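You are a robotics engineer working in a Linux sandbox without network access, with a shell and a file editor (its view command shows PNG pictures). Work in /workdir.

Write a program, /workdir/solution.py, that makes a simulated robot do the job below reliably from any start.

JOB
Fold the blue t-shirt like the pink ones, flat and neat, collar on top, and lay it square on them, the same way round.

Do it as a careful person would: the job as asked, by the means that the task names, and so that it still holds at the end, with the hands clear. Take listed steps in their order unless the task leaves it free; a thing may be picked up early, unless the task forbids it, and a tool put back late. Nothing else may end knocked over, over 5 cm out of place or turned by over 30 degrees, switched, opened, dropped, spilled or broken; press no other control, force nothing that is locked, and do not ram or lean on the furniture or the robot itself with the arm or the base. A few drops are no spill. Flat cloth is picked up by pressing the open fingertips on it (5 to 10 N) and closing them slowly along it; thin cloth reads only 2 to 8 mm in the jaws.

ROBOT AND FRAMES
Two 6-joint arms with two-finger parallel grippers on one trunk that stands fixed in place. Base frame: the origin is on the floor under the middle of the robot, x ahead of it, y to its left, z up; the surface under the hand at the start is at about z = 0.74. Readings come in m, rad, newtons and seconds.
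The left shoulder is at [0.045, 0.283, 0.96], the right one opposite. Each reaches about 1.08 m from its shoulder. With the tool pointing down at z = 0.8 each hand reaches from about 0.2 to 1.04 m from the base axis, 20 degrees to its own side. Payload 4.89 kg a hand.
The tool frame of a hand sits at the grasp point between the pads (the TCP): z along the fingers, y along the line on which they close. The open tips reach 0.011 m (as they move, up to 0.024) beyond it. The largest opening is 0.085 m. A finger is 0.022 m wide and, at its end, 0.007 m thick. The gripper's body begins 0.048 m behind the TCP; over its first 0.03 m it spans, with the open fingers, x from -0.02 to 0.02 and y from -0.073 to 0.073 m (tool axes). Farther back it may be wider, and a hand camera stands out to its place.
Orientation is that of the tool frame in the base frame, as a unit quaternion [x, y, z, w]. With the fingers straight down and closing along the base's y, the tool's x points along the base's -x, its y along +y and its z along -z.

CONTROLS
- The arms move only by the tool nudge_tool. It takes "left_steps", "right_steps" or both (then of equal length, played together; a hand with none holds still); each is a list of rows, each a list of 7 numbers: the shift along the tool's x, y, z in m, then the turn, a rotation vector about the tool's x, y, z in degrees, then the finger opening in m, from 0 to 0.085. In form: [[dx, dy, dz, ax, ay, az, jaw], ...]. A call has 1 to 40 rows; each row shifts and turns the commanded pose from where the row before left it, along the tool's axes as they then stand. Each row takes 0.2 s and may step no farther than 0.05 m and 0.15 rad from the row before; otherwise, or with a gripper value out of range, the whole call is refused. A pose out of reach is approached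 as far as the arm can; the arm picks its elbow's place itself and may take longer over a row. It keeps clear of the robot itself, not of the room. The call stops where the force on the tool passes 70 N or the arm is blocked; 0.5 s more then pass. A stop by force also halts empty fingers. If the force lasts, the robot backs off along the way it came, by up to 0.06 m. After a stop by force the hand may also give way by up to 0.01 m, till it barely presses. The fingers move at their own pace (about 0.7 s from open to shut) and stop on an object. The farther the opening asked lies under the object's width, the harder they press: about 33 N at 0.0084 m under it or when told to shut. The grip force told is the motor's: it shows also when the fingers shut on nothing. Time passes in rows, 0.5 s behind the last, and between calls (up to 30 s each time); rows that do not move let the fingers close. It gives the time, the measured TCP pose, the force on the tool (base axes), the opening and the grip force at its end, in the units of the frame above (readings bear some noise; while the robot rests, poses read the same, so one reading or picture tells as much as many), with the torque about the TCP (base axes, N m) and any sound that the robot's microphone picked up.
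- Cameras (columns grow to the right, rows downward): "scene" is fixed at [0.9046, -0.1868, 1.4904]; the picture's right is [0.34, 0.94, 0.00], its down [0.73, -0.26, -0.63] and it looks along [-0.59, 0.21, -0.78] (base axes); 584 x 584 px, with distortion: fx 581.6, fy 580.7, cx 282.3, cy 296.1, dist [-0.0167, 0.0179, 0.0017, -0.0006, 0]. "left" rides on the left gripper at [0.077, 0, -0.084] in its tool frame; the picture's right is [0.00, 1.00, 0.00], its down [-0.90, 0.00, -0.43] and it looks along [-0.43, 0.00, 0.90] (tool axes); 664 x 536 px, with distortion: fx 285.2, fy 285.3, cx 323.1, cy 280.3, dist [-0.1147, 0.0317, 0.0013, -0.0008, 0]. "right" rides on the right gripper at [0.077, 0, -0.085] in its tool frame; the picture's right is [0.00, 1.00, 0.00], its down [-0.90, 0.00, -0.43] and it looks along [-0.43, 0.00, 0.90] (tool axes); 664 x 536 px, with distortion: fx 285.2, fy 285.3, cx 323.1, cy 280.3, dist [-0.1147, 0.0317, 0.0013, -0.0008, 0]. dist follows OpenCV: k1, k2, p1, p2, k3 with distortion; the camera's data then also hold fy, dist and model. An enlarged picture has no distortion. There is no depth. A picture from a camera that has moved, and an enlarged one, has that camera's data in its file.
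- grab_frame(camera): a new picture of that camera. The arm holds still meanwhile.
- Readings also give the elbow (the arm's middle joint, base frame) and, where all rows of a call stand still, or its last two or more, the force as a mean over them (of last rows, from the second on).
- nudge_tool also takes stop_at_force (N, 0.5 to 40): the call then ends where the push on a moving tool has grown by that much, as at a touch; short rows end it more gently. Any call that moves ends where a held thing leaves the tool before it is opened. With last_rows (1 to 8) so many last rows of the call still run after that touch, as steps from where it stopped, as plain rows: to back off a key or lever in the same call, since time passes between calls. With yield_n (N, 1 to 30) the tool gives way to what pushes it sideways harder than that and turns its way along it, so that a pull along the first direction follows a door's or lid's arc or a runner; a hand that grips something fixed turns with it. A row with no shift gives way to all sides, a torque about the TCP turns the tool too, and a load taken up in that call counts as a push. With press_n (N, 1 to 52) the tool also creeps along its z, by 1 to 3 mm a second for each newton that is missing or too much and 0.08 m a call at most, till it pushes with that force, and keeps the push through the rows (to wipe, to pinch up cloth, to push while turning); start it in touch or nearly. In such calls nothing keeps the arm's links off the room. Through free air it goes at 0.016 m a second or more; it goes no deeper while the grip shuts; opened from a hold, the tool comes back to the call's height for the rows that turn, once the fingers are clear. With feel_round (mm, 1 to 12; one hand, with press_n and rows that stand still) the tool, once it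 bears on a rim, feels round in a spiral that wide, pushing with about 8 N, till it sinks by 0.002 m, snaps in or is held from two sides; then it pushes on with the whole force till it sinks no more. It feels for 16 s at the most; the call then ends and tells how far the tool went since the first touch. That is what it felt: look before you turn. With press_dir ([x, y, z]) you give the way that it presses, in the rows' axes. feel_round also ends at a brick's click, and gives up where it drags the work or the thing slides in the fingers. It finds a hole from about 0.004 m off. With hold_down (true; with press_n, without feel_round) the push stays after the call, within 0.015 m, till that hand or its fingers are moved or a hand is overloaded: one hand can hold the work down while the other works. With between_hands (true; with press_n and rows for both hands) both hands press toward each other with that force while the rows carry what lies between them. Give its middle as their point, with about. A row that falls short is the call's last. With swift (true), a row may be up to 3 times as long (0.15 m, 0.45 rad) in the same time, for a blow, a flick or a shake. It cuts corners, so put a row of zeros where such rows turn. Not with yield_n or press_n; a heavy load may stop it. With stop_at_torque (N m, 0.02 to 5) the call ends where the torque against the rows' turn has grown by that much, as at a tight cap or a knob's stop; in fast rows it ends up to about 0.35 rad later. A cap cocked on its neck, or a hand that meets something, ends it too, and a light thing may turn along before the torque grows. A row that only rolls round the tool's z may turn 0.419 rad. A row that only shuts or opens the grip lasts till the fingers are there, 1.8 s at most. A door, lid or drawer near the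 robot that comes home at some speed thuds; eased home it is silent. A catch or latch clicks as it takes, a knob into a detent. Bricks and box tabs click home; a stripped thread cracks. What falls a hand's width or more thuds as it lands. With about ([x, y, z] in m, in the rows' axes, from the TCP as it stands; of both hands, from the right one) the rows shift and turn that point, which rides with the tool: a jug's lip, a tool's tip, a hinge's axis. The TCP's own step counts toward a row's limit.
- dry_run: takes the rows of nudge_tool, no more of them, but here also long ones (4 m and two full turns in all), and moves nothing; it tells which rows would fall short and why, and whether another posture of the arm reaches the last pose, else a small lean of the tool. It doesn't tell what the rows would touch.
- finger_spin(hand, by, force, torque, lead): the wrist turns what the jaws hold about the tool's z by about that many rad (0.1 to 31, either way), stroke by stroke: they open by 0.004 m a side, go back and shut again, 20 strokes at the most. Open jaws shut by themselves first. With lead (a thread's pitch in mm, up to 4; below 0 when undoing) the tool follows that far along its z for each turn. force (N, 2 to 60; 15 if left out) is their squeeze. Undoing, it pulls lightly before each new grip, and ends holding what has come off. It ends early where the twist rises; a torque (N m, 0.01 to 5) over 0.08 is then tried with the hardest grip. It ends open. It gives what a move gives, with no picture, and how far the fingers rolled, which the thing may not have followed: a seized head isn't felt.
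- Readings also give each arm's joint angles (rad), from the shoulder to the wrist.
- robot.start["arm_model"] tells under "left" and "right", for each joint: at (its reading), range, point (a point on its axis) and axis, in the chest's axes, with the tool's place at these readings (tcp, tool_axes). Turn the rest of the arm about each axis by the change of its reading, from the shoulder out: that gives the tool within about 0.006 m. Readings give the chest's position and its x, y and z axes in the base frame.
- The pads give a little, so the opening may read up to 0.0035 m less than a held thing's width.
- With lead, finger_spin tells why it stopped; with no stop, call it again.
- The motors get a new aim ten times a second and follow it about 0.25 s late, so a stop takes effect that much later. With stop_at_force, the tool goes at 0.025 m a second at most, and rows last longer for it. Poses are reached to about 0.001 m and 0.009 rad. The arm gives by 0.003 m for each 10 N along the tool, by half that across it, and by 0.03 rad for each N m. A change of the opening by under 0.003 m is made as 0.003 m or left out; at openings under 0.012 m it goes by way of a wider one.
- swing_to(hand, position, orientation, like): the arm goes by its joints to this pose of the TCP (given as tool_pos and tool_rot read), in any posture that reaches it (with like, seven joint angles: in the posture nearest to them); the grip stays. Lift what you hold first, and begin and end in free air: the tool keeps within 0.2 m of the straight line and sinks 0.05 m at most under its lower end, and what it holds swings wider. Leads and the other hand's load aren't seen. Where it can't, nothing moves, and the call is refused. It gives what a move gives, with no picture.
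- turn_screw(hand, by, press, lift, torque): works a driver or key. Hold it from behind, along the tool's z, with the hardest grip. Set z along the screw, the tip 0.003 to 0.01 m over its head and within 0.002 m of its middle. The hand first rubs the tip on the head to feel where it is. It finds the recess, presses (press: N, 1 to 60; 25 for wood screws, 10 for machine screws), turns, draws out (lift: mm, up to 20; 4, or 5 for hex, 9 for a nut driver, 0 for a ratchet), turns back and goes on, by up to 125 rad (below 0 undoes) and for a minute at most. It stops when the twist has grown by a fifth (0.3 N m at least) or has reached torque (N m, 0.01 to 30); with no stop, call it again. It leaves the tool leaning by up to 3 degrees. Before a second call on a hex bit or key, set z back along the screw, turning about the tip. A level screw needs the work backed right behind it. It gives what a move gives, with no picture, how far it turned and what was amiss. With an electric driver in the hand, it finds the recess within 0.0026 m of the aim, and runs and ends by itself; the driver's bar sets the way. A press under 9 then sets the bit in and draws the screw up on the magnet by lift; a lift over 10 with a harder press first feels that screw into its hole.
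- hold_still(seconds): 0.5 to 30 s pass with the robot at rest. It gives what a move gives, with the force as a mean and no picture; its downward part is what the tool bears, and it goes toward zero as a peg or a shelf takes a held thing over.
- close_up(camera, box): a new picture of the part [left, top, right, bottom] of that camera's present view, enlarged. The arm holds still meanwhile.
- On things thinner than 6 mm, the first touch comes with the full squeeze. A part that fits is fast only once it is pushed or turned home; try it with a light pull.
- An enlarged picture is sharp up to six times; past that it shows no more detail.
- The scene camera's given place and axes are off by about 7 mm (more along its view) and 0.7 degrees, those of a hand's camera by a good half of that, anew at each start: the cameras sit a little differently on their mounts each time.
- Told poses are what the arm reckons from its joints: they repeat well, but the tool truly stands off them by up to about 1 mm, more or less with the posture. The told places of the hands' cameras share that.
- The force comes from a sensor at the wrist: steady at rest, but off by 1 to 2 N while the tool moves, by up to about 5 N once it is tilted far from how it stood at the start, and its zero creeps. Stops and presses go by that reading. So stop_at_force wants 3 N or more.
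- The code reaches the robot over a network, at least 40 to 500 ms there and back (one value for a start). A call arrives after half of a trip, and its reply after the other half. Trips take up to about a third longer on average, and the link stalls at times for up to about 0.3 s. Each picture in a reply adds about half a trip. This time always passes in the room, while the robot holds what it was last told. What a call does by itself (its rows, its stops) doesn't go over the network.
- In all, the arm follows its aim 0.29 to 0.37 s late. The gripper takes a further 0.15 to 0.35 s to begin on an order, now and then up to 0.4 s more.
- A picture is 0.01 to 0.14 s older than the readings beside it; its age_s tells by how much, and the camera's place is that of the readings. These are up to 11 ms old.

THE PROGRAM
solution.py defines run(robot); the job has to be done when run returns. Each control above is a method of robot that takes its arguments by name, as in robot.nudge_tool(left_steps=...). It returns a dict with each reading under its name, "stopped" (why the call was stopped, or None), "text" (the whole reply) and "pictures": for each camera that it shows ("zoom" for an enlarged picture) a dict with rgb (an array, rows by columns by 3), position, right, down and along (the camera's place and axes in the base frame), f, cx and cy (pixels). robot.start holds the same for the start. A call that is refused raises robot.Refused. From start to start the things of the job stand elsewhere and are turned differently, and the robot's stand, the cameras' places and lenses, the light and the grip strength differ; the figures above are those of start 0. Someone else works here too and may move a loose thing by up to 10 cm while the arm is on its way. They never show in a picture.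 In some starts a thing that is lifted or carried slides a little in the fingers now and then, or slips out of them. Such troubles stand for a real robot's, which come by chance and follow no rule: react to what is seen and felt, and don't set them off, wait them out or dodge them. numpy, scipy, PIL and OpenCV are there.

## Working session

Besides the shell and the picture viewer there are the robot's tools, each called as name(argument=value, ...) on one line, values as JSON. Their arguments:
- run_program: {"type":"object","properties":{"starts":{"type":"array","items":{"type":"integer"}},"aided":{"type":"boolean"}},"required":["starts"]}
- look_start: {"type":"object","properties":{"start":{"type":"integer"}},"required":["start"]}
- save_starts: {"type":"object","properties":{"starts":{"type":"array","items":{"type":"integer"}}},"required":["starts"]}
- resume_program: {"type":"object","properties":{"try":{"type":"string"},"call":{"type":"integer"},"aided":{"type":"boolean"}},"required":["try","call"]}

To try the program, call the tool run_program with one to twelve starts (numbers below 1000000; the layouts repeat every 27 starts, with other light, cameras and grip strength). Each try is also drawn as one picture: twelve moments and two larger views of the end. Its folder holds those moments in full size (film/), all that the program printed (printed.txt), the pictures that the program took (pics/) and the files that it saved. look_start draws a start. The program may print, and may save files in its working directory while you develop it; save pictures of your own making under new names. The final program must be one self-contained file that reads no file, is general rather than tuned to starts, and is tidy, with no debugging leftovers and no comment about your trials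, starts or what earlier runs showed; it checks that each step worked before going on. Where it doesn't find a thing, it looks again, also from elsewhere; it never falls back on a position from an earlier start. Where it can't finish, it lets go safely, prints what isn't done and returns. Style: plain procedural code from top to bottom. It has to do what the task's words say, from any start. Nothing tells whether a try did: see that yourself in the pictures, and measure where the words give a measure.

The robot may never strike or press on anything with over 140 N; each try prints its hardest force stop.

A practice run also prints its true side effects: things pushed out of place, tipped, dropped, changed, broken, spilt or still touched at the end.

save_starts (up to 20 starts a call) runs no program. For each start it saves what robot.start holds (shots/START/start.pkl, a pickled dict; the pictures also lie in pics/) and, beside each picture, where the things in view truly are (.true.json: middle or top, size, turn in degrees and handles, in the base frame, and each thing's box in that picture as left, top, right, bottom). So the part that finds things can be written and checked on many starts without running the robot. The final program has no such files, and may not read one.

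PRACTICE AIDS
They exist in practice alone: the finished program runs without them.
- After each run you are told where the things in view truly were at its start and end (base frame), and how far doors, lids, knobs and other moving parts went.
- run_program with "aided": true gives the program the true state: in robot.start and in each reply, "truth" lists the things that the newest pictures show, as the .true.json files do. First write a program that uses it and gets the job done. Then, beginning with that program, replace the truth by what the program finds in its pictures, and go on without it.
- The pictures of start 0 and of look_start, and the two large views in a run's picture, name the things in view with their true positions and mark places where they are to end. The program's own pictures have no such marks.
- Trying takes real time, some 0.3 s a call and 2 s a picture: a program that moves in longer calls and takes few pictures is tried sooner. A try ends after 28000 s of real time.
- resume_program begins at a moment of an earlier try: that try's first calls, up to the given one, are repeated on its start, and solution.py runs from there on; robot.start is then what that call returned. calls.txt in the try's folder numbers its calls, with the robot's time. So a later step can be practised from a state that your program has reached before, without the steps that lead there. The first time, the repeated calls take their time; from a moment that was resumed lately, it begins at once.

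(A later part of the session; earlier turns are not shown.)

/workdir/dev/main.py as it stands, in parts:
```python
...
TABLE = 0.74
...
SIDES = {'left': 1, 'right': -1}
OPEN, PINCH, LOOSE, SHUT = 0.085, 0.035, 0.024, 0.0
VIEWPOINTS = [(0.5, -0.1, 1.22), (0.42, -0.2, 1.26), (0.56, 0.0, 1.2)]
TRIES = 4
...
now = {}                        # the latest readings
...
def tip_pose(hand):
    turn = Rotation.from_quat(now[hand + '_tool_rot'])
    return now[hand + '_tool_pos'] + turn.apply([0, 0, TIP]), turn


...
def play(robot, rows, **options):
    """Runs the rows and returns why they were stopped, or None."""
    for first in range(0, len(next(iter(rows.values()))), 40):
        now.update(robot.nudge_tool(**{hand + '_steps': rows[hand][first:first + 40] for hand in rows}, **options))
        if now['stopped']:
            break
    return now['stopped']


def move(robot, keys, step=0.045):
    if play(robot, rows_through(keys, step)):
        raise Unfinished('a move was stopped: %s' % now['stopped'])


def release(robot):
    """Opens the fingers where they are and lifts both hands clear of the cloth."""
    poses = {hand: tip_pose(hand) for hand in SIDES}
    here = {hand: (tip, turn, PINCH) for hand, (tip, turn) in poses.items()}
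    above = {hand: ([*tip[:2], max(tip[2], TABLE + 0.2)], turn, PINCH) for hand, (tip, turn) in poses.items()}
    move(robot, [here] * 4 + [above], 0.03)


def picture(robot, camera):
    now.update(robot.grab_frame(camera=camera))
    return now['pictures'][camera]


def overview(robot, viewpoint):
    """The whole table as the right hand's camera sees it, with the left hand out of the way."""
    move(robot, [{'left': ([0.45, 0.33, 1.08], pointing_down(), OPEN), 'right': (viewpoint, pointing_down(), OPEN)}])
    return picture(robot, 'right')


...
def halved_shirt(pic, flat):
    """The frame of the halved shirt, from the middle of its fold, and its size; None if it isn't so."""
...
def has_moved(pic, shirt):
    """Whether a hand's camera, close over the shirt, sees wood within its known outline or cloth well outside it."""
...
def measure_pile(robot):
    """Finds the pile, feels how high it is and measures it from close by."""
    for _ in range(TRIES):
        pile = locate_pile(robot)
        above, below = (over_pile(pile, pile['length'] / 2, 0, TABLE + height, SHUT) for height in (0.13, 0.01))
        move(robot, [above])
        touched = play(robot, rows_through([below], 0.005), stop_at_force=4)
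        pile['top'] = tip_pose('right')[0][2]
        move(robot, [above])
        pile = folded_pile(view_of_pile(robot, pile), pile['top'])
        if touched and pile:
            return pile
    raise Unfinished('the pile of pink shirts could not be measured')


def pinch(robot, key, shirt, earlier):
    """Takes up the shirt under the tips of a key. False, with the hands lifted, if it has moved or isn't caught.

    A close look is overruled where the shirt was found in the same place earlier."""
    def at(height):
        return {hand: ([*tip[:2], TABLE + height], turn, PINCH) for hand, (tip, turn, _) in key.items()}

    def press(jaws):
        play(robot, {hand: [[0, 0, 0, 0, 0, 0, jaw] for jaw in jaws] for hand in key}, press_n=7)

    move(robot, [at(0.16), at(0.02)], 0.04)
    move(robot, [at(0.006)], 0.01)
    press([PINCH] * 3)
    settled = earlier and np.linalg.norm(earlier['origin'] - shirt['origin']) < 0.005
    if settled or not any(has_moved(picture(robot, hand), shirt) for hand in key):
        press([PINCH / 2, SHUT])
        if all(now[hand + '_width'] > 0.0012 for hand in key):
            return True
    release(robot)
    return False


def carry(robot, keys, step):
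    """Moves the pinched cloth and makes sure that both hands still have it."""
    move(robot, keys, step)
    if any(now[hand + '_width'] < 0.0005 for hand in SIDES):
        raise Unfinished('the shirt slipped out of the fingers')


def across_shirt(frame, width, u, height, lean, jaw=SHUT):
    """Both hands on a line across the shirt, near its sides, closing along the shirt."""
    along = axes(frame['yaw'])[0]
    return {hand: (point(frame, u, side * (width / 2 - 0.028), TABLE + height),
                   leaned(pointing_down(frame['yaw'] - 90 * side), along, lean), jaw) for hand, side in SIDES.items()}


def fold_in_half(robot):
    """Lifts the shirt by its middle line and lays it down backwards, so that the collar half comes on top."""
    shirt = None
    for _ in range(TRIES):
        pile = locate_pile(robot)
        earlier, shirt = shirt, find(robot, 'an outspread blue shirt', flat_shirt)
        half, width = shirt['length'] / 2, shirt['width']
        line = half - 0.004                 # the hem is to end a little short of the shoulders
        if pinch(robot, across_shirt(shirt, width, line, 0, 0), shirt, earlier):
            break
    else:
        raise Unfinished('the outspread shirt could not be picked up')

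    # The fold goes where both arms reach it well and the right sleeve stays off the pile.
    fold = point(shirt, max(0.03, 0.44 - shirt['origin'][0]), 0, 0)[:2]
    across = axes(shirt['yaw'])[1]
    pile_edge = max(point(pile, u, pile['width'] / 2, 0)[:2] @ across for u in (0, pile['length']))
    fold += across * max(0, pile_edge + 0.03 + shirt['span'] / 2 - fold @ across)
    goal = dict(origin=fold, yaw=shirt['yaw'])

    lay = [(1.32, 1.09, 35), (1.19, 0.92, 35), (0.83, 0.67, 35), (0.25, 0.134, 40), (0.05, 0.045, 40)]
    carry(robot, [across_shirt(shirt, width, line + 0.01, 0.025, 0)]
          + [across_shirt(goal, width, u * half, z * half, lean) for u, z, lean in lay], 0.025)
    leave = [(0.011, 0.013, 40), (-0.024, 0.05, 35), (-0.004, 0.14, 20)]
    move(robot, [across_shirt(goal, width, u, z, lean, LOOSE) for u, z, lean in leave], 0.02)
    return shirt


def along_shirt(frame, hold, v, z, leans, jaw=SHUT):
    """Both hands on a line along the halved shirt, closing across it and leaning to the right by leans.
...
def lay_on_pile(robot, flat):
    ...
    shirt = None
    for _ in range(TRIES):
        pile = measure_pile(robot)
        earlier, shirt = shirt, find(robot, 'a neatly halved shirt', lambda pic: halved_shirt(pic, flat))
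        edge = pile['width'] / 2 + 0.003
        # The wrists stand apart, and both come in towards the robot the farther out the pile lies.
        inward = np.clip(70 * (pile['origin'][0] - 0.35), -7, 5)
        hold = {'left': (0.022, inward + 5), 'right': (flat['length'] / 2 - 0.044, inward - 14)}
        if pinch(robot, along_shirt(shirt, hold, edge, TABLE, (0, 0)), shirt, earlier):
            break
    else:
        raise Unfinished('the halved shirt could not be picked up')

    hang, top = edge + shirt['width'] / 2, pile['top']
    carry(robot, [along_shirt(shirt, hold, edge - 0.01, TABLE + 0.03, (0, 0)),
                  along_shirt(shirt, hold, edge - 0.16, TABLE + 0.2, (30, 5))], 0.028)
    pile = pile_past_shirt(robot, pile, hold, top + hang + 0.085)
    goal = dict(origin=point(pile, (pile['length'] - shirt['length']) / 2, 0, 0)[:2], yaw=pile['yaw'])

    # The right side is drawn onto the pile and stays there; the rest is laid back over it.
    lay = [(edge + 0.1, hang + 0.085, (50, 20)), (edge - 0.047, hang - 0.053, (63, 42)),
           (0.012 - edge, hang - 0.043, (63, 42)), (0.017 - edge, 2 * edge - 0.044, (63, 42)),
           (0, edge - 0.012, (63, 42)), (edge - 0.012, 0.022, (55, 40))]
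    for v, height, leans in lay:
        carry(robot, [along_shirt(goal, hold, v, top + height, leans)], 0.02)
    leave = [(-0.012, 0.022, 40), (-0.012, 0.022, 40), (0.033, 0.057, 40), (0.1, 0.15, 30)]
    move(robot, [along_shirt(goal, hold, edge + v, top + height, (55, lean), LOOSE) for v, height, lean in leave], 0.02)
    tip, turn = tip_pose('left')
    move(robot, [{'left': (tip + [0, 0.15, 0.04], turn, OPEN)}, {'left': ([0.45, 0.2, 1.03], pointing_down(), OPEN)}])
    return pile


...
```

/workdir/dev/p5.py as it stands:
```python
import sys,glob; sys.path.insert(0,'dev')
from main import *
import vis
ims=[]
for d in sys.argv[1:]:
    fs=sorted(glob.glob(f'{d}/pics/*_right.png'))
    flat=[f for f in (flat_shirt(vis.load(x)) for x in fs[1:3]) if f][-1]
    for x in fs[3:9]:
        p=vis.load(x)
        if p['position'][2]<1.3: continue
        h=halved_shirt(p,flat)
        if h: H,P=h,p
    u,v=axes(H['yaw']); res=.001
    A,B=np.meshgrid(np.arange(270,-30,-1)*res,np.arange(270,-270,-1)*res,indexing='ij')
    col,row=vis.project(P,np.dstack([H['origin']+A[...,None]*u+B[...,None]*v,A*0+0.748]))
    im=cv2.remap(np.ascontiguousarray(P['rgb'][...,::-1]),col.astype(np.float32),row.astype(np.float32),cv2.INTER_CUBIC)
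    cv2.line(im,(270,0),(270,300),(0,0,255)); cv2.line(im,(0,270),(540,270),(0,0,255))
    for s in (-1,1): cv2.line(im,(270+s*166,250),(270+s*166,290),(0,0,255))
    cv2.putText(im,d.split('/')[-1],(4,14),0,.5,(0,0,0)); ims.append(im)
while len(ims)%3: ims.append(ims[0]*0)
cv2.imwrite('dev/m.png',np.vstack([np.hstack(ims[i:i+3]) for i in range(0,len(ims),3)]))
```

View /workdir/dev/m.png

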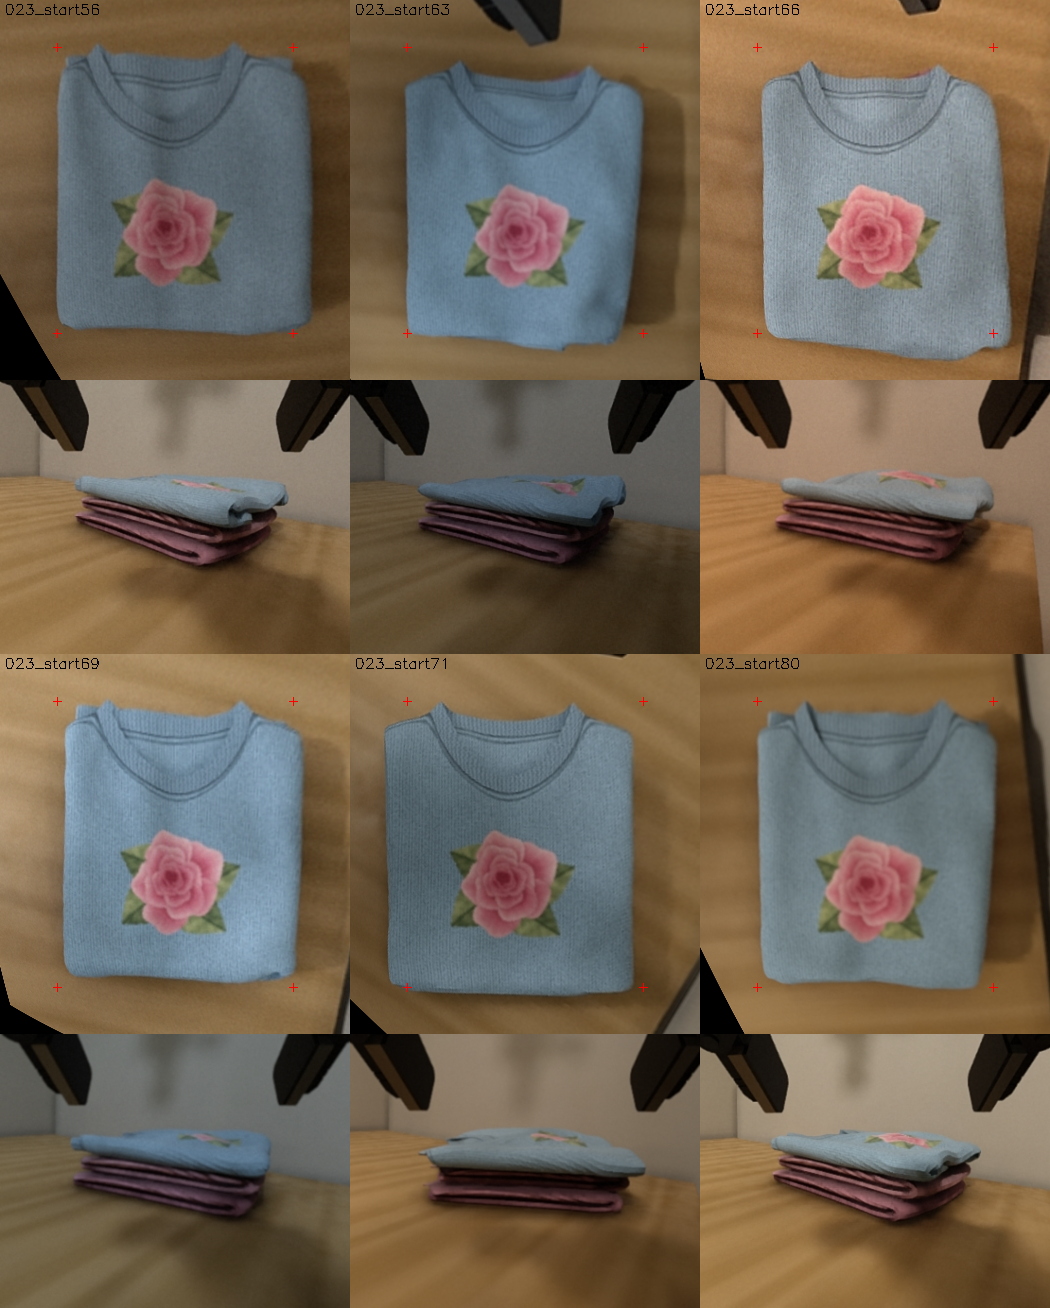

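```bash
cd /workdir; cp dev/main.py dev/main_v1.py
cat runs/023_start66/calls.txt | tr '\n' ';' | sed 's/ s / /g; s/nudge_tool/n/g; s/grab_frame/G/g'; ls runs/023_start66/pics | grep png | tr '\n' ' '; python3 dev/p5.py runs/023_*
```

```text
1 2.3 n;2 2.5 G;3 3.8 n;4 4.0 G;5 9.4 n;6 10.7 n;7 12.1 n;8 12.3 G;9 12.7 G;10 19.7 n;11 26.0 n;12 28.7 n;13 32.3 n;14 32.5 G;15 36.1 n;16 40.9 n;17 42.1 n;18 43.9 n;19 44.1 G;20 47.1 n;21 47.5 G;22 51.4 n;23 52.6 n;24 54.0 n;25 54.2 G;26 54.6 G;27 57.9 n;28 60.7 n;29 63.3 n;30 63.5 G;31 65.1 n;32 68.3 n;33 70.5 n;34 72.3 n;35 74.1 n;36 76.1 n;37 79.2 n;38 82.4 n;39 84.6 n;40 84.8 G;41 87.5 n;42 89.2 n;43 90.8 n;44 92.1 n;45 93.8 n;46 95.4 n;47 97.0 n;48 98.2 n;49 99.5 n;50 101.1 n;51 102.7 n;52 104.1 n;53 106.1 n;54 106.3 G;55 108.2 n;56 111.5 n;57 111.7 G;000_left.png 000_right.png 000_scene.png 002_right.png 004_right.png 009_left.png 010_right.png 018_right.png 024_right.png 027_right.png 032_left.png 033_right.png 039_right.png 052_right.png 070_right.png 073_left.png 
```

View /workdir/dev/m.png

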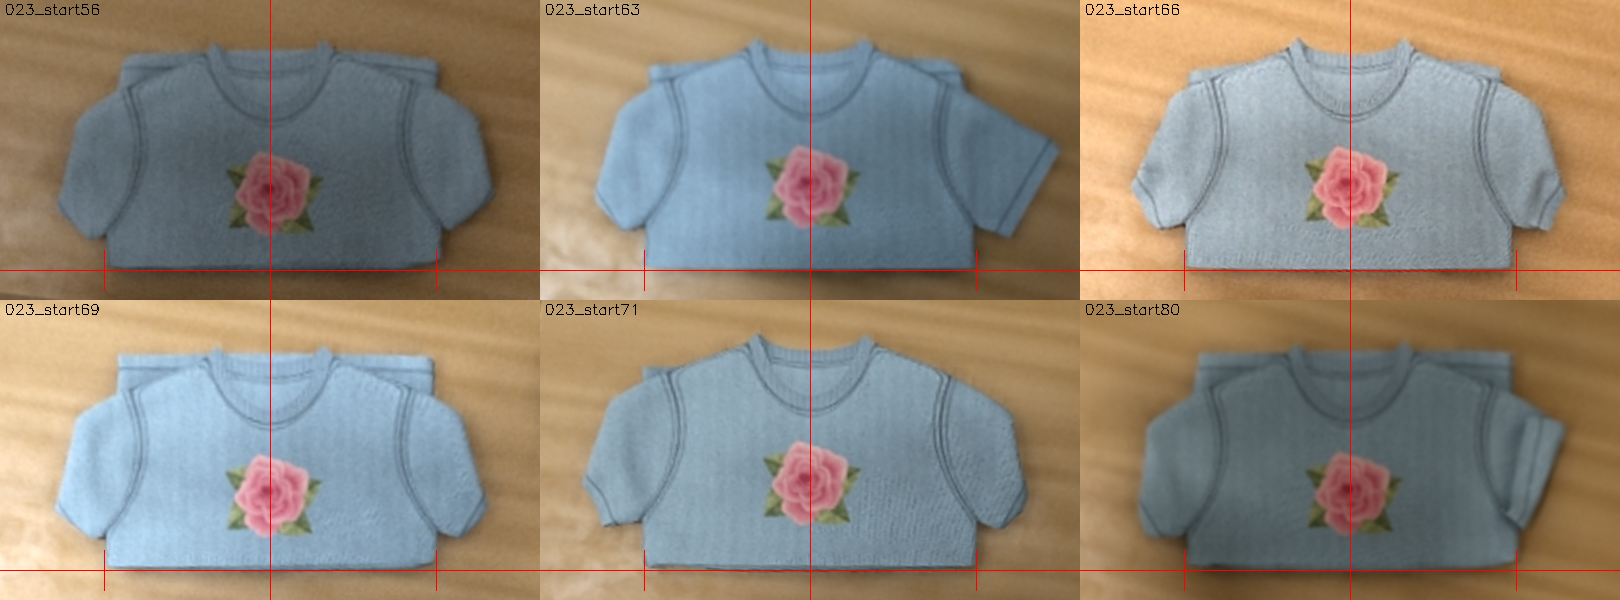

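```bash
cd /workdir; cat > dev/x4.py <<'E'
def trial(robot, shirt, v, opening, force, ur, tilt=(8, -11), steps=2, undo=True):
    hold = {'left': (0.022, tilt[0]), 'right': (ur, tilt[1])}
    K = lambda z, jaw: along_shirt(shirt, hold, v, TABLE + z, (0, 0), jaw)
    def press(jaws): play(robot, {h: [[0, 0, 0, 0, 0, 0, float(j)] for j in jaws] for h in SIDES}, press_n=force)
    w = lambda: '%.1f/%.1f' % (1e3 * now['left_width'], 1e3 * now['right_width'])
    move(robot, [K(0.07, opening), K(0.02, opening)], 0.045); move(robot, [K(0.004, opening)], 0.01)
    press([opening] * 3); z0 = [tip_pose(h)[0][2] for h in SIDES]; f0 = [now[h + '_force'][2] for h in SIDES]
    press(np.linspace(opening, 0, steps + 1)[1:]); a = w(); z1 = [tip_pose(h)[0][2] for h in SIDES]; f1 = [now[h + '_force'][2] for h in SIDES]
    print('v', v, 'open', opening, 'F', force, 'u', ur, '->', a, np.round((np.array(z0 + z1) - TABLE) * 1e3, 1), f0, f1, 't', now['time'])
    press([opening / 2, opening])
    move(robot, [K(0.05, opening)], 0.03)
def run(robot):
    now.update(robot.start)
    shirt = halved_shirt(robot.start['pictures']['right'], dict(yaw=11, length=0.444, width=0.331))
    for v in (0.092, -0.092, 0.096, -0.088):
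        trial(robot, shirt, v, *CONFIG)
    overview(robot, VIEWPOINTS[0])
E
(cat dev/main.py dev/x4.py; echo "CONFIG = (0.048, 7, 0.177)") > solution.py
```

```text
(no output)
```

resume_program(try="runs/023_start66", call=21, aided=true)

```text
start 66: the program ran to its end; ended at 114 s after 26 calls; force stops 0; side effects: none; picture: runs/024_start66/film.png
truly, at the start (base frame, m): blue t-shirt middle [0.635, -0.069, 0.742], its own corners (two of the hem, then the upper outer ends) [[0.376, 0.05, 0.742], [0.44, -0.277, 0.742], [0.797, -0.294, 0.743], [0.698, 0.201, 0.743]], the middle of its top edge [0.834, -0.029, 0.742], 100% lying open; folded pink t-shirt middle [0.5, -0.472, 0.771], turned -82.0 degrees; folded pink t-shirt middle [0.511, -0.461, 0.75], turned -84.0 degrees; floral cloth middle [0.844, 0.375, 0.766], its own corners [[0.887, 0.331, 0.74], [0.797, 0.237, 0.758], [0.712, 0.455, 0.74], [0.859, 0.557, 0.74]], 29% lying open
truly, at the end (base frame, m): blue t-shirt middle [0.532, -0.051, 0.747], its own corners (two of the hem, then the upper outer ends) [[0.594, 0.124, 0.743], [0.65, -0.167, 0.742], [0.569, -0.232, 0.741], [0.497, 0.124, 0.741]], the middle of its top edge [0.645, -0.033, 0.745], 52% lying open
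v 0.092 open 0.048 F 7 u 0.177 -> 6.1/7.2 [2.  2.1 4.9 5.4] [7.4, 6.0] [6.3, 6.4] t 61.0
v -0.092 open 0.048 F 7 u 0.177 -> 6.5/7.2 [1.9 2.4 5.2 5.1] [8.0, 6.3] [5.9, 7.6] t 76.6
v 0.096 open 0.048 F 7 u 0.177 -> 8.0/6.5 [1.7 2.1 4.9 5.5] [7.1, 7.8] [6.0, 6.3] t 91.5
v -0.088 open 0.048 F 7 u 0.177 -> 6.8/6.8 [1.7 2.5 4.8 4.9] [10.3, 3.9] [7.4, 6.5] t 106.8
```

```bash
cd /workdir; (cat dev/main.py dev/x4.py; echo "CONFIG = (0.035, 7, 0.177)") > solution.py
```

```text
(no output)
```

resume_program(try="runs/023_start66", call=21, aided=true)

```text
start 66: the program ran to its end; ended at 105 s after 26 calls; force stops 0; side effects: none; picture: runs/025_start66/film.png
truly, at the start (base frame, m): blue t-shirt middle [0.635, -0.069, 0.742], its own corners (two of the hem, then the upper outer ends) [[0.376, 0.05, 0.742], [0.44, -0.277, 0.742], [0.797, -0.294, 0.743], [0.698, 0.201, 0.743]], the middle of its top edge [0.834, -0.029, 0.742], 100% lying open; folded pink t-shirt middle [0.5, -0.472, 0.771], turned -82.0 degrees; folded pink t-shirt middle [0.511, -0.461, 0.75], turned -84.0 degrees; floral cloth middle [0.844, 0.375, 0.766], its own corners [[0.887, 0.331, 0.74], [0.797, 0.237, 0.758], [0.712, 0.455, 0.74], [0.859, 0.557, 0.74]], 29% lying open
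truly, at the end (base frame, m): blue t-shirt middle [0.532, -0.054, 0.746], its own corners (two of the hem, then the upper outer ends) [[0.594, 0.119, 0.742], [0.653, -0.169, 0.742], [0.573, -0.233, 0.741], [0.494, 0.122, 0.741]], the middle of its top edge [0.645, -0.032, 0.745], 53% lying open
v 0.092 open 0.035 F 7 u 0.177 -> 4.2/7.2 [3.9 4.1 5.  5.6] [6.3, 6.5] [7.1, 6.9] t 60.4
v -0.092 open 0.035 F 7 u 0.177 -> 4.9/4.2 [3.7 4.  5.  5. ] [6.0, 6.8] [7.8, 7.4] t 72.1
v 0.096 open 0.035 F 7 u 0.177 -> 4.9/4.9 [3.7 4.3 4.7 5.3] [6.6, 5.8] [6.6, 6.6] t 82.2
v -0.088 open 0.035 F 7 u 0.177 -> 7.2/7.2 [3.9 3.8 5.  5.3] [5.6, 7.1] [7.5, 6.9] t 97.2
```

```bash
cd /workdir
python3 - <<'E'
s=open('dev/main.py').read()
def sub(a,b,new):
    global s
    s=s[:s.index(a)]+new+s[s.index(b):]
s=s.replace("OPEN, PINCH, LOOSE, SHUT = 0.085, 0.035, 0.024, 0.0\n","""OPEN, LOOSE, SHUT = 0.085, 0.024, 0.0
NARROW, WIDE = 0.035, 0.048     # openings from which the outspread and the halved shirt are pinched
SOME_CLOTH = 0.0012             # the least that the jaws read with cloth in them
BOTH_HALVES = 0.0048            # the least that they read with both halves of the shirt in them
""")
sub('def release','def picture','''def release(robot, jaw):
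    """Opens the fingers where they are and lifts both hands clear of the cloth."""
    poses = {hand: tip_pose(hand) for hand in SIDES}
    here = {hand: (tip, turn, jaw) for hand, (tip, turn) in poses.items()}
    above = {hand: ([*tip[:2], max(tip[2], TABLE + 0.2)], turn, jaw) for hand, (tip, turn) in poses.items()}
    move(robot, [here] * 4 + [above], 0.03)


''')
sub('def pinch','def carry','''def pinch(robot, key, opening, least, shirt, earlier):
    """Takes up the shirt under the tips of a key, with at least this much of it in the right hand.

    Returns False, with the hands lifted, if the shirt has moved or isn't caught. The close look for a move
    is left out where the shirt was found in the same place on an earlier attempt."""
    def at(height):
        return {hand: ([*tip[:2], TABLE + height], turn, opening) for hand, (tip, turn, _) in key.items()}

    def press(jaws):
        play(robot, {hand: [[0, 0, 0, 0, 0, 0, jaw] for jaw in jaws] for hand in key}, press_n=7)

    move(robot, [at(0.16), at(0.02)], 0.04)
    move(robot, [at(0.005)], 0.01)
    press([opening] * 3)
    settled = earlier and np.linalg.norm(earlier['origin'] - shirt['origin']) < 0.005
    if settled or not any(has_moved(picture(robot, hand), shirt) for hand in key):
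        press([opening / 2, SHUT])
        if now['left_width'] > SOME_CLOTH and now['right_width'] > least:
            return True
        press([opening / 2, opening])
    release(robot, opening)
    return False


''')
s=s.replace("pinch(robot, across_shirt(shirt, width, line, 0, 0), shirt, earlier)","pinch(robot, across_shirt(shirt, width, line, 0, 0), NARROW, SOME_CLOTH, shirt, earlier)")
s=s.replace('''    for _ in range(TRIES):
        pile = measure_pile(robot)''','''    for least in [BOTH_HALVES] * (TRIES - 1) + [SOME_CLOTH]:
        pile = measure_pile(robot)''')
s=s.replace("(0, 0)), shirt, earlier):","(0, 0)), WIDE, least, shirt, earlier):")
s=s.replace("    hang, top = edge + shirt['width'] / 2, pile['top']\n","    hang, top = edge + shirt['width'] / 2 - WIDE / 2, pile['top']        # from the fingertips to the right seam\n")
s=s.replace("top + hang + 0.085)","top + hang + 0.105)")
sub('    lay = [(edge + 0.1, hang','    for v, height, leans in lay','''    lay = [(edge + 0.1, hang + 0.103, (50, 20)), (edge - 0.047, hang - 0.035, (63, 42)),
           (0.017 - edge, hang - 0.025, (63, 42)), (0.022 - edge, 2 * edge - 0.05, (63, 42)),
           (0, edge - 0.016, (63, 42)), (edge - 0.016, 0.022, (55, 40))]
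''')
s=s.replace("leave = [(-0.012, 0.022, 40), (-0.012, 0.022, 40), (0.033, 0.057, 40)","leave = [(-0.016, 0.022, 40), (-0.016, 0.022, 40), (0.029, 0.057, 40)")
s=s.replace("    release(robot)\n","    release(robot, WIDE)\n")
open('dev/main.py','w').write(s)
E
OMP_NUM_THREADS=1 python3 dev/mock2.py | grep -B1 '^    '; cat dev/main.py dev/wrap.py > solution.py
```

```text
(no output)
```

run_program(starts=[63,66,55,57,59,65,70,73], aided=true)

```text
start 63: the program ran to its end; ended at 105 s after 57 calls; force stops 0; side effects: none; picture: runs/026_start63/film.png
truly, at the start (base frame, m): blue t-shirt middle [0.51, -0.011, 0.742], its own corners (two of the hem, then the upper outer ends) [[0.251, 0.108, 0.742], [0.315, -0.219, 0.742], [0.671, -0.236, 0.743], [0.573, 0.259, 0.743]], the middle of its top edge [0.709, 0.029, 0.742], 100% lying open; folded pink t-shirt middle [0.449, -0.403, 0.771], turned -89.0 degrees; folded pink t-shirt middle [0.459, -0.399, 0.75], turned -91.0 degrees; floral cloth middle [0.744, 0.425, 0.766], its own corners [[0.787, 0.38, 0.74], [0.697, 0.286, 0.758], [0.612, 0.505, 0.74], [0.759, 0.607, 0.74]], 29% lying open
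truly, at the end (base frame, m): blue t-shirt middle [0.427, -0.398, 0.791], its own corners (two of the hem, then the upper outer ends) [[0.538, -0.375, 0.783], [0.51, -0.407, 0.783], [0.435, -0.352, 0.783], [0.459, -0.444, 0.791]], the middle of its top edge [0.541, -0.399, 0.788], 29% lying open; folded pink t-shirt middle [0.449, -0.403, 0.771], turned -89.0 degrees; folded pink t-shirt middle [0.459, -0.399, 0.75], turned -91.0 degrees
  T start hL(-189,514,-40) hR(-130,186,-40) sR(224,163,-39) sL(135,659,-39) neck(267,427,-40) top -33
flat_shirt ori=[ 0.281 -0.054] yaw=11.3 len=0.444 wid=0.33 spa=0.511
pinch True t16 w 3.6 3.6
measure_pile ori=[ 0.338 -0.402] yaw=0.0 len=0.212 wid=0.18 top=0.784
halved_shirt ori=[0.427 0.013] yaw=11.7 len=0.231 wid=0.33
pinch True t53 w 7.1 6.3
in air ori=[ 0.338 -0.398] yaw=0.0 len=0.216 wid=0.176 top=0.784
  T laid hL(89,27,1) hR(60,-5,1) sR(-14,51,1) sL(9,-41,9) neck(92,1,8) top 37
Beyond the pile at fold, collar, left and right, in mm: [18.  0. 10.  0.]
widths 3.6/3.6 6.7/6.1 6.3/6.1 6.3/6.1 6.3/5.3 6.3/5.3 6.3/5.3 6.3/5.3 6.3/5.3
  T end hL(89,26,1) hR(60,-5,1) sR(-13,51,1) sL(9,-41,9) neck(92,2,6) top 27
vs true box u -132..103 v -90..102
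real 1417 s

start 66: the program ran to its end; ended at 112 s after 57 calls; force stops 0; side effects: none; picture: runs/026_start66/film.png
truly, at the start (base frame, m): blue t-shirt middle [0.635, -0.069, 0.742], its own corners (two of the hem, then the upper outer ends) [[0.376, 0.05, 0.742], [0.44, -0.277, 0.742], [0.797, -0.294, 0.743], [0.698, 0.201, 0.743]], the middle of its top edge [0.834, -0.029, 0.742], 100% lying open; folded pink t-shirt middle [0.5, -0.472, 0.771], turned -82.0 degrees; folded pink t-shirt middle [0.511, -0.461, 0.75], turned -84.0 degrees; floral cloth middle [0.844, 0.375, 0.766], its own corners [[0.887, 0.331, 0.74], [0.797, 0.237, 0.758], [0.712, 0.455, 0.74], [0.859, 0.557, 0.74]], 29% lying open
truly, at the end (base frame, m): blue t-shirt middle [0.481, -0.474, 0.793], its own corners (two of the hem, then the upper outer ends) [[0.58, -0.438, 0.783], [0.562, -0.466, 0.783], [0.495, -0.425, 0.783], [0.523, -0.517, 0.793]], the middle of its top edge [0.592, -0.454, 0.785], 28% lying open; folded pink t-shirt middle [0.5, -0.472, 0.771], turned -82.0 degrees; folded pink t-shirt middle [0.511, -0.461, 0.75], turned -84.0 degrees
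  T start hL(-50,534,-40) hR(-32,201,-40) sR(318,134,-39) sL(289,638,-39) neck(392,392,-40) top -34
flat_shirt ori=[ 0.41  -0.115] yaw=11.3 len=0.442 wid=0.329 spa=0.511
pinch True t16 w 3.0 3.4
measure_pile ori=[ 0.391 -0.489] yaw=8.3 len=0.215 wid=0.178 top=0.784
halved_shirt ori=[ 0.434 -0.08 ] yaw=11.6 len=0.23 wid=0.329
pinch True t59 w 5.3 7.6
in air ori=[ 0.391 -0.476] yaw=7.4 len=0.217 wid=0.186 top=0.784
  T laid hL(83,22,1) hR(62,-1,1) sR(1,47,1) sL(16,-47,11) neck(94,4,3) top 41
Beyond the pile at fold, collar, left and right, in mm: [14. -5.  5.  5.]
widths 3.0/3.0 4.9/7.2 4.9/7.2 4.6/7.2 4.6/7.2 4.6/7.2 4.2/7.2 4.2/7.2 4.2/7.2
  T end hL(83,22,1) hR(62,-2,1) sR(1,47,1) sL(16,-47,11) neck(93,5,3) top 29
vs true box u -125..102 v -97..93
real 1634 s

start 55: the program ran to its end; ended at 116 s after 57 calls; force stops 0; side effects: none; picture: runs/026_start55/film.png
truly, at the start (base frame, m): blue t-shirt middle [0.598, -0.014, 0.742], its own corners (two of the hem, then the upper outer ends) [[0.352, 0.13, 0.742], [0.383, -0.201, 0.742], [0.735, -0.255, 0.743], [0.689, 0.247, 0.743]], the middle of its top edge [0.8, 0.004, 0.742], 100% lying open; floral cloth middle [0.844, 0.425, 0.766], its own corners [[0.887, 0.38, 0.74], [0.797, 0.286, 0.758], [0.712, 0.505, 0.74], [0.859, 0.607, 0.74]], 29% lying open; folded pink t-shirt middle [0.495, -0.443, 0.771], turned -94.0 degrees; folded pink t-shirt middle [0.505, -0.444, 0.75], turned -96.0 degrees
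truly, at the end (base frame, m): blue t-shirt middle [0.481, -0.445, 0.793], its own corners (two of the hem, then the upper outer ends) [[0.574, -0.442, 0.783], [0.555, -0.466, 0.783], [0.505, -0.407, 0.783], [0.509, -0.5, 0.791]], the middle of its top edge [0.602, -0.444, 0.783], 29% lying open; folded pink t-shirt middle [0.496, -0.443, 0.771], turned -94.0 degrees; folded pink t-shirt middle [0.505, -0.444, 0.75], turned -96.0 degrees
  T start hL(-182,561,-40) hR(-128,233,-40) sR(226,204,-39) sL(145,701,-39) neck(273,467,-40) top -34
flat_shirt ori=[ 0.361 -0.041] yaw=4.5 len=0.444 wid=0.331 spa=0.512
pinch True t23 w 3.2 4.8
measure_pile ori=[ 0.381 -0.438] yaw=-4.8 len=0.218 wid=0.18 top=0.783
halved_shirt ori=[ 0.425 -0.035] yaw=4.1 len=0.235 wid=0.331
pinch True t62 w 4.8 6.4
in air ori=[ 0.374 -0.448] yaw=-1.9 len=0.226 wid=0.178 top=0.783
  T laid hL(78,6,1) hR(61,-18,1) sR(7,36,1) sL(17,-55,9) neck(106,7,1) top 43
Beyond the pile at fold, collar, left and right, in mm: [ 8.  8.  3. 10.]
widths 3.2/3.2 4.8/6.4 4.4/6.4 4.4/6.0 4.4/6.0 4.4/6.0 4.4/6.0 4.4/6.0 4.4/6.0
  T end hL(77,6,1) hR(60,-18,1) sR(6,36,1) sL(16,-55,9) neck(105,6,1) top 29
vs true box u -125..112 v -104..90
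real 1416 s

start 57: the program ran to its end; ended at 113 s after 57 calls; force stops 0; side effects: none; picture: runs/026_start57/film.png
truly, at the start (base frame, m): blue t-shirt middle [0.646, -0.077, 0.742], its own corners (two of the hem, then the upper outer ends) [[0.384, 0.034, 0.742], [0.456, -0.29, 0.742], [0.813, -0.299, 0.743], [0.703, 0.194, 0.743]], the middle of its top edge [0.844, -0.033, 0.742], 100% lying open; folded pink t-shirt middle [0.545, -0.451, 0.771], turned -103.0 degrees; folded pink t-shirt middle [0.555, -0.452, 0.75], turned -105.0 degrees
truly, at the end (base frame, m): blue t-shirt middle [0.525, -0.433, 0.791], its own corners (two of the hem, then the upper outer ends) [[0.657, -0.422, 0.783], [0.625, -0.47, 0.783], [0.551, -0.392, 0.783], [0.535, -0.479, 0.796]], the middle of its top edge [0.626, -0.455, 0.791], 29% lying open; folded pink t-shirt middle [0.545, -0.451, 0.771], turned -103.0 degrees; folded pink t-shirt middle [0.555, -0.452, 0.75], turned -105.0 degrees
  T start hL(-265,436,-40) hR(-122,136,-40) sR(226,208,-39) sL(8,664,-39) neck(197,474,-40) top -34
flat_shirt ori=[ 0.425 -0.125] yaw=12.6 len=0.457 wid=0.338 spa=0.527
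pinch True t16 w 3.2 3.6
measure_pile ori=[ 0.437 -0.419] yaw=-12.1 len=0.222 wid=0.183 top=0.782
halved_shirt ori=[ 0.436 -0.027] yaw=12.6 len=0.233 wid=0.338
pinch True t58 w 7.6 6.5
in air ori=[ 0.442 -0.42 ] yaw=-13.0 len=0.225 wid=0.192 top=0.782
  T laid hL(102,53,1) hR(82,0,1) sR(-7,58,1) sL(-3,-30,14) neck(81,13,10) top 46
Beyond the pile at fold, collar, left and right, in mm: [16. -7. 21. -5.]
widths 3.2/3.2 7.2/5.9 7.2/4.9 6.8/4.9 6.8/4.3 6.8/4.3 6.8/4.3 6.8/4.3 6.8/4.9
  T end hL(102,53,1) hR(82,0,1) sR(-7,58,1) sL(-3,-29,14) neck(79,14,9) top 27
vs true box u -127..102 v -78..123
real 1435 s

start 59: the program ran to its end; ended at 112 s after 57 calls; force stops 0; side effects: none; picture: runs/026_start59/film.png
truly, at the start (base frame, m): blue t-shirt middle [0.603, -0.01, 0.742], its own corners (two of the hem, then the upper outer ends) [[0.342, 0.105, 0.742], [0.411, -0.22, 0.742], [0.767, -0.233, 0.743], [0.663, 0.261, 0.743]], the middle of its top edge [0.802, 0.032, 0.742], 100% lying open; folded pink t-shirt middle [0.47, -0.381, 0.771], turned -86.0 degrees; folded pink t-shirt middle [0.482, -0.375, 0.75], turned -89.0 degrees; floral cloth middle [0.844, 0.425, 0.766], its own corners [[0.887, 0.38, 0.74], [0.797, 0.286, 0.758], [0.712, 0.505, 0.74], [0.859, 0.607, 0.74]], 29% lying open
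truly, at the end (base frame, m): blue t-shirt middle [0.451, -0.382, 0.793], its own corners (two of the hem, then the upper outer ends) [[0.574, -0.346, 0.783], [0.55, -0.391, 0.783], [0.46, -0.336, 0.783], [0.476, -0.432, 0.791]], the middle of its top edge [0.556, -0.372, 0.792], 29% lying open; folded pink t-shirt middle [0.47, -0.381, 0.771], turned -87.0 degrees; folded pink t-shirt middle [0.482, -0.375, 0.75], turned -89.0 degrees
  T start hL(-93,493,-40) hR(-47,164,-40) sR(306,126,-39) sL(237,626,-39) neck(360,388,-40) top -34
flat_shirt ori=[ 0.385 -0.057] yaw=11.2 len=0.446 wid=0.33 spa=0.513
pinch True t16 w 3.2 3.5
measure_pile ori=[ 0.367 -0.39 ] yaw=3.6 len=0.215 wid=0.179 top=0.784
halved_shirt ori=[0.432 0.025] yaw=10.6 len=0.227 wid=0.33
pinch True t58 w 7.3 4.9
in air ori=[ 0.365 -0.376] yaw=2.3 len=0.218 wid=0.186 top=0.784
  T laid hL(106,27,1) hR(79,-15,1) sR(-7,45,1) sL(3,-51,10) neck(86,2,10) top 49
Beyond the pile at fold, collar, left and right, in mm: [ 9. -0.  3.  4.]
widths 3.2/3.2 6.5/4.9 6.5/4.9 6.5/4.9 5.9/4.9 5.9/4.9 5.9/4.9 5.9/4.9 5.9/4.9
  T end hL(105,29,1) hR(79,-14,1) sR(-7,45,1) sL(3,-51,9) neck(86,4,10) top 33
vs true box u -112..112 v -98..90
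real 1462 s

start 65: the program ran to its end; ended at 126 s after 57 calls; force stops 0; side effects: none; picture: runs/026_start65/film.png
truly, at the start (base frame, m): blue t-shirt middle [0.631, -0.022, 0.742], its own corners (two of the hem, then the upper outer ends) [[0.386, 0.124, 0.742], [0.414, -0.208, 0.742], [0.767, -0.264, 0.743], [0.724, 0.239, 0.743]], the middle of its top edge [0.833, -0.006, 0.742], 100% lying open; folded pink t-shirt middle [0.51, -0.353, 0.771], turned -99.0 degrees; folded pink t-shirt middle [0.519, -0.356, 0.75], turned -101.0 degrees
truly, at the end (base frame, m): blue t-shirt middle [0.493, -0.342, 0.793], its own corners (two of the hem, then the upper outer ends) [[0.602, -0.336, 0.783], [0.573, -0.364, 0.783], [0.523, -0.295, 0.783], [0.516, -0.394, 0.792]], the middle of its top edge [0.606, -0.361, 0.788], 28% lying open; folded pink t-shirt middle [0.51, -0.353, 0.771], turned -98.0 degrees; folded pink t-shirt middle [0.519, -0.356, 0.75], turned -101.0 degrees
  T start hL(-197,451,-40) hR(-117,128,-40) sR(239,128,-39) sL(118,618,-39) neck(264,393,-40) top -33
flat_shirt ori=[ 0.399 -0.038] yaw=4.6 len=0.447 wid=0.333 spa=0.516
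pinch True t18 w 3.6 3.6
measure_pile ori=[ 0.399 -0.332] yaw=-9.2 len=0.218 wid=0.18 top=0.783
halved_shirt ori=[0.431 0.056] yaw=4.2 len=0.232 wid=0.333
pinch True t64 w 7.3 7.6
in air ori=[ 0.4   -0.325] yaw=-9.3 len=0.22 wid=0.189 top=0.783
  T laid hL(88,32,1) hR(63,-1,1) sR(3,59,1) sL(12,-39,10) neck(96,6,7) top 45
Beyond the pile at fold, collar, left and right, in mm: [13.  1. 11. -2.]
widths 3.1/3.6 6.7/6.7 6.4/6.7 6.4/6.7 6.4/6.7 6.4/6.7 6.4/6.7 6.4/6.7 6.4/6.7
  T end hL(88,29,1) hR(63,-2,1) sR(4,59,1) sL(11,-39,10) neck(96,5,6) top 29
vs true box u -127..109 v -87..106
real 1505 s

start 70: the program ran to its end; ended at 125 s after 57 calls; force stops 0; side effects: none; picture: runs/026_start70/film.png
truly, at the start (base frame, m): blue t-shirt middle [0.599, -0.023, 0.742], its own corners (two of the hem, then the upper outer ends) [[0.358, 0.129, 0.742], [0.378, -0.203, 0.742], [0.728, -0.269, 0.743], [0.699, 0.235, 0.743]], the middle of its top edge [0.802, -0.012, 0.742], 100% lying open; folded pink t-shirt middle [0.507, -0.389, 0.771], turned -62.0 degrees; folded pink t-shirt middle [0.513, -0.385, 0.75], turned -64.0 degrees; floral cloth middle [0.844, 0.425, 0.766], its own corners [[0.887, 0.381, 0.74], [0.797, 0.287, 0.758], [0.712, 0.505, 0.74], [0.859, 0.607, 0.74]], 29% lying open
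truly, at the end (base frame, m): blue t-shirt middle [0.49, -0.39, 0.792], its own corners (two of the hem, then the upper outer ends) [[0.574, -0.3, 0.783], [0.581, -0.355, 0.783], [0.483, -0.336, 0.783], [0.53, -0.417, 0.791]], the middle of its top edge [0.591, -0.342, 0.796], 29% lying open; folded pink t-shirt middle [0.507, -0.389, 0.771], turned -62.0 degrees; folded pink t-shirt middle [0.513, -0.385, 0.75], turned -64.0 degrees
  T start hL(111,527,-40) hR(-26,224,-40) sR(251,2,-39) sL(462,460,-39) neck(437,194,-40) top -34
flat_shirt ori=[ 0.371 -0.03 ] yaw=3.1 len=0.447 wid=0.333 spa=0.517
pinch True t22 w 7.1 3.7
measure_pile ori=[ 0.411 -0.434] yaw=27.6 len=0.218 wid=0.181 top=0.783
halved_shirt ori=[0.433 0.042] yaw=2.9 len=0.228 wid=0.333
pinch True t66 w 7.6 6.9
in air ori=[ 0.404 -0.428] yaw=27.8 len=0.221 wid=0.19 top=0.783
  T laid hL(100,46,1) hR(80,-5,1) sR(3,58,1) sL(7,-35,9) neck(96,2,15) top 35
Beyond the pile at fold, collar, left and right, in mm: [9. 1. 8. 1.]
widths 3.2/3.2 6.9/6.4 6.9/6.4 6.9/6.4 6.4/6.4 6.4/6.4 6.4/6.4 6.4/6.4 6.4/6.4
  T end hL(100,47,1) hR(81,-4,1) sR(3,58,1) sL(7,-35,9) neck(96,2,14) top 28
vs true box u -116..115 v -88..105
real 1485 s

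start 73: the program ran to its end; ended at 108 s after 57 calls; force stops 0; side effects: none; picture: runs/026_start73/film.png
truly, at the start (base frame, m): blue t-shirt middle [0.64, -0.092, 0.742], its own corners (two of the hem, then the upper outer ends) [[0.389, 0.043, 0.742], [0.432, -0.287, 0.742], [0.787, -0.327, 0.743], [0.721, 0.173, 0.743]], the middle of its top edge [0.841, -0.066, 0.742], 100% lying open; folded pink t-shirt middle [0.542, -0.481, 0.771], turned -99.0 degrees; folded pink t-shirt middle [0.552, -0.484, 0.75], turned -102.0 degrees; floral cloth middle [0.844, 0.375, 0.766], its own corners [[0.887, 0.33, 0.74], [0.797, 0.236, 0.758], [0.712, 0.455, 0.74], [0.859, 0.557, 0.74]], 29% lying open
truly, at the end (base frame, m): blue t-shirt middle [0.527, -0.469, 0.792], its own corners (two of the hem, then the upper outer ends) [[0.638, -0.458, 0.783], [0.614, -0.49, 0.783], [0.567, -0.417, 0.783], [0.55, -0.52, 0.791]], the middle of its top edge [0.638, -0.49, 0.787], 28% lying open; folded pink t-shirt middle [0.543, -0.481, 0.771], turned -99.0 degrees; folded pink t-shirt middle [0.552, -0.484, 0.75], turned -102.0 degrees
  T start hL(-233,493,-40) hR(-138,174,-40) sR(217,190,-39) sL(74,673,-39) neck(230,456,-40) top -34
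flat_shirt ori=[ 0.409 -0.114] yaw=7.6 len=0.445 wid=0.331 spa=0.513
pinch True t15 w 3.6 3.6
measure_pile ori=[ 0.432 -0.456] yaw=-9.5 len=0.215 wid=0.179 top=0.783
halved_shirt ori=[ 0.431 -0.063] yaw=8.1 len=0.233 wid=0.331
pinch True t56 w 7.9 7.2
in air ori=[ 0.435 -0.449] yaw=-9.2 len=0.219 wid=0.187 top=0.783
  T laid hL(91,36,1) hR(72,2,1) sR(14,67,1) sL(14,-37,9) neck(96,2,5) top 36
Beyond the pile at fold, collar, left and right, in mm: [ 9.  2. 13. -6.]
widths 3.6/3.6 7.2/6.7 7.2/6.7 7.2/6.7 6.7/6.7 6.7/6.7 6.7/6.7 6.7/6.7 6.7/6.7
  T end hL(90,37,1) hR(71,2,1) sR(13,66,1) sL(13,-37,9) neck(95,5,5) top 25
vs true box u -123..105 v -77..109
real 1427 s
```

```bash
cd /workdir; sed -i 's/^n=min(len(ims),5.*/n=min(len(ims),{6:3,8:4,12:6}.get(len(ims),5))/' dev/ends.py; python3 dev/ends.py runs/026_*
```

```text
(no output)
```

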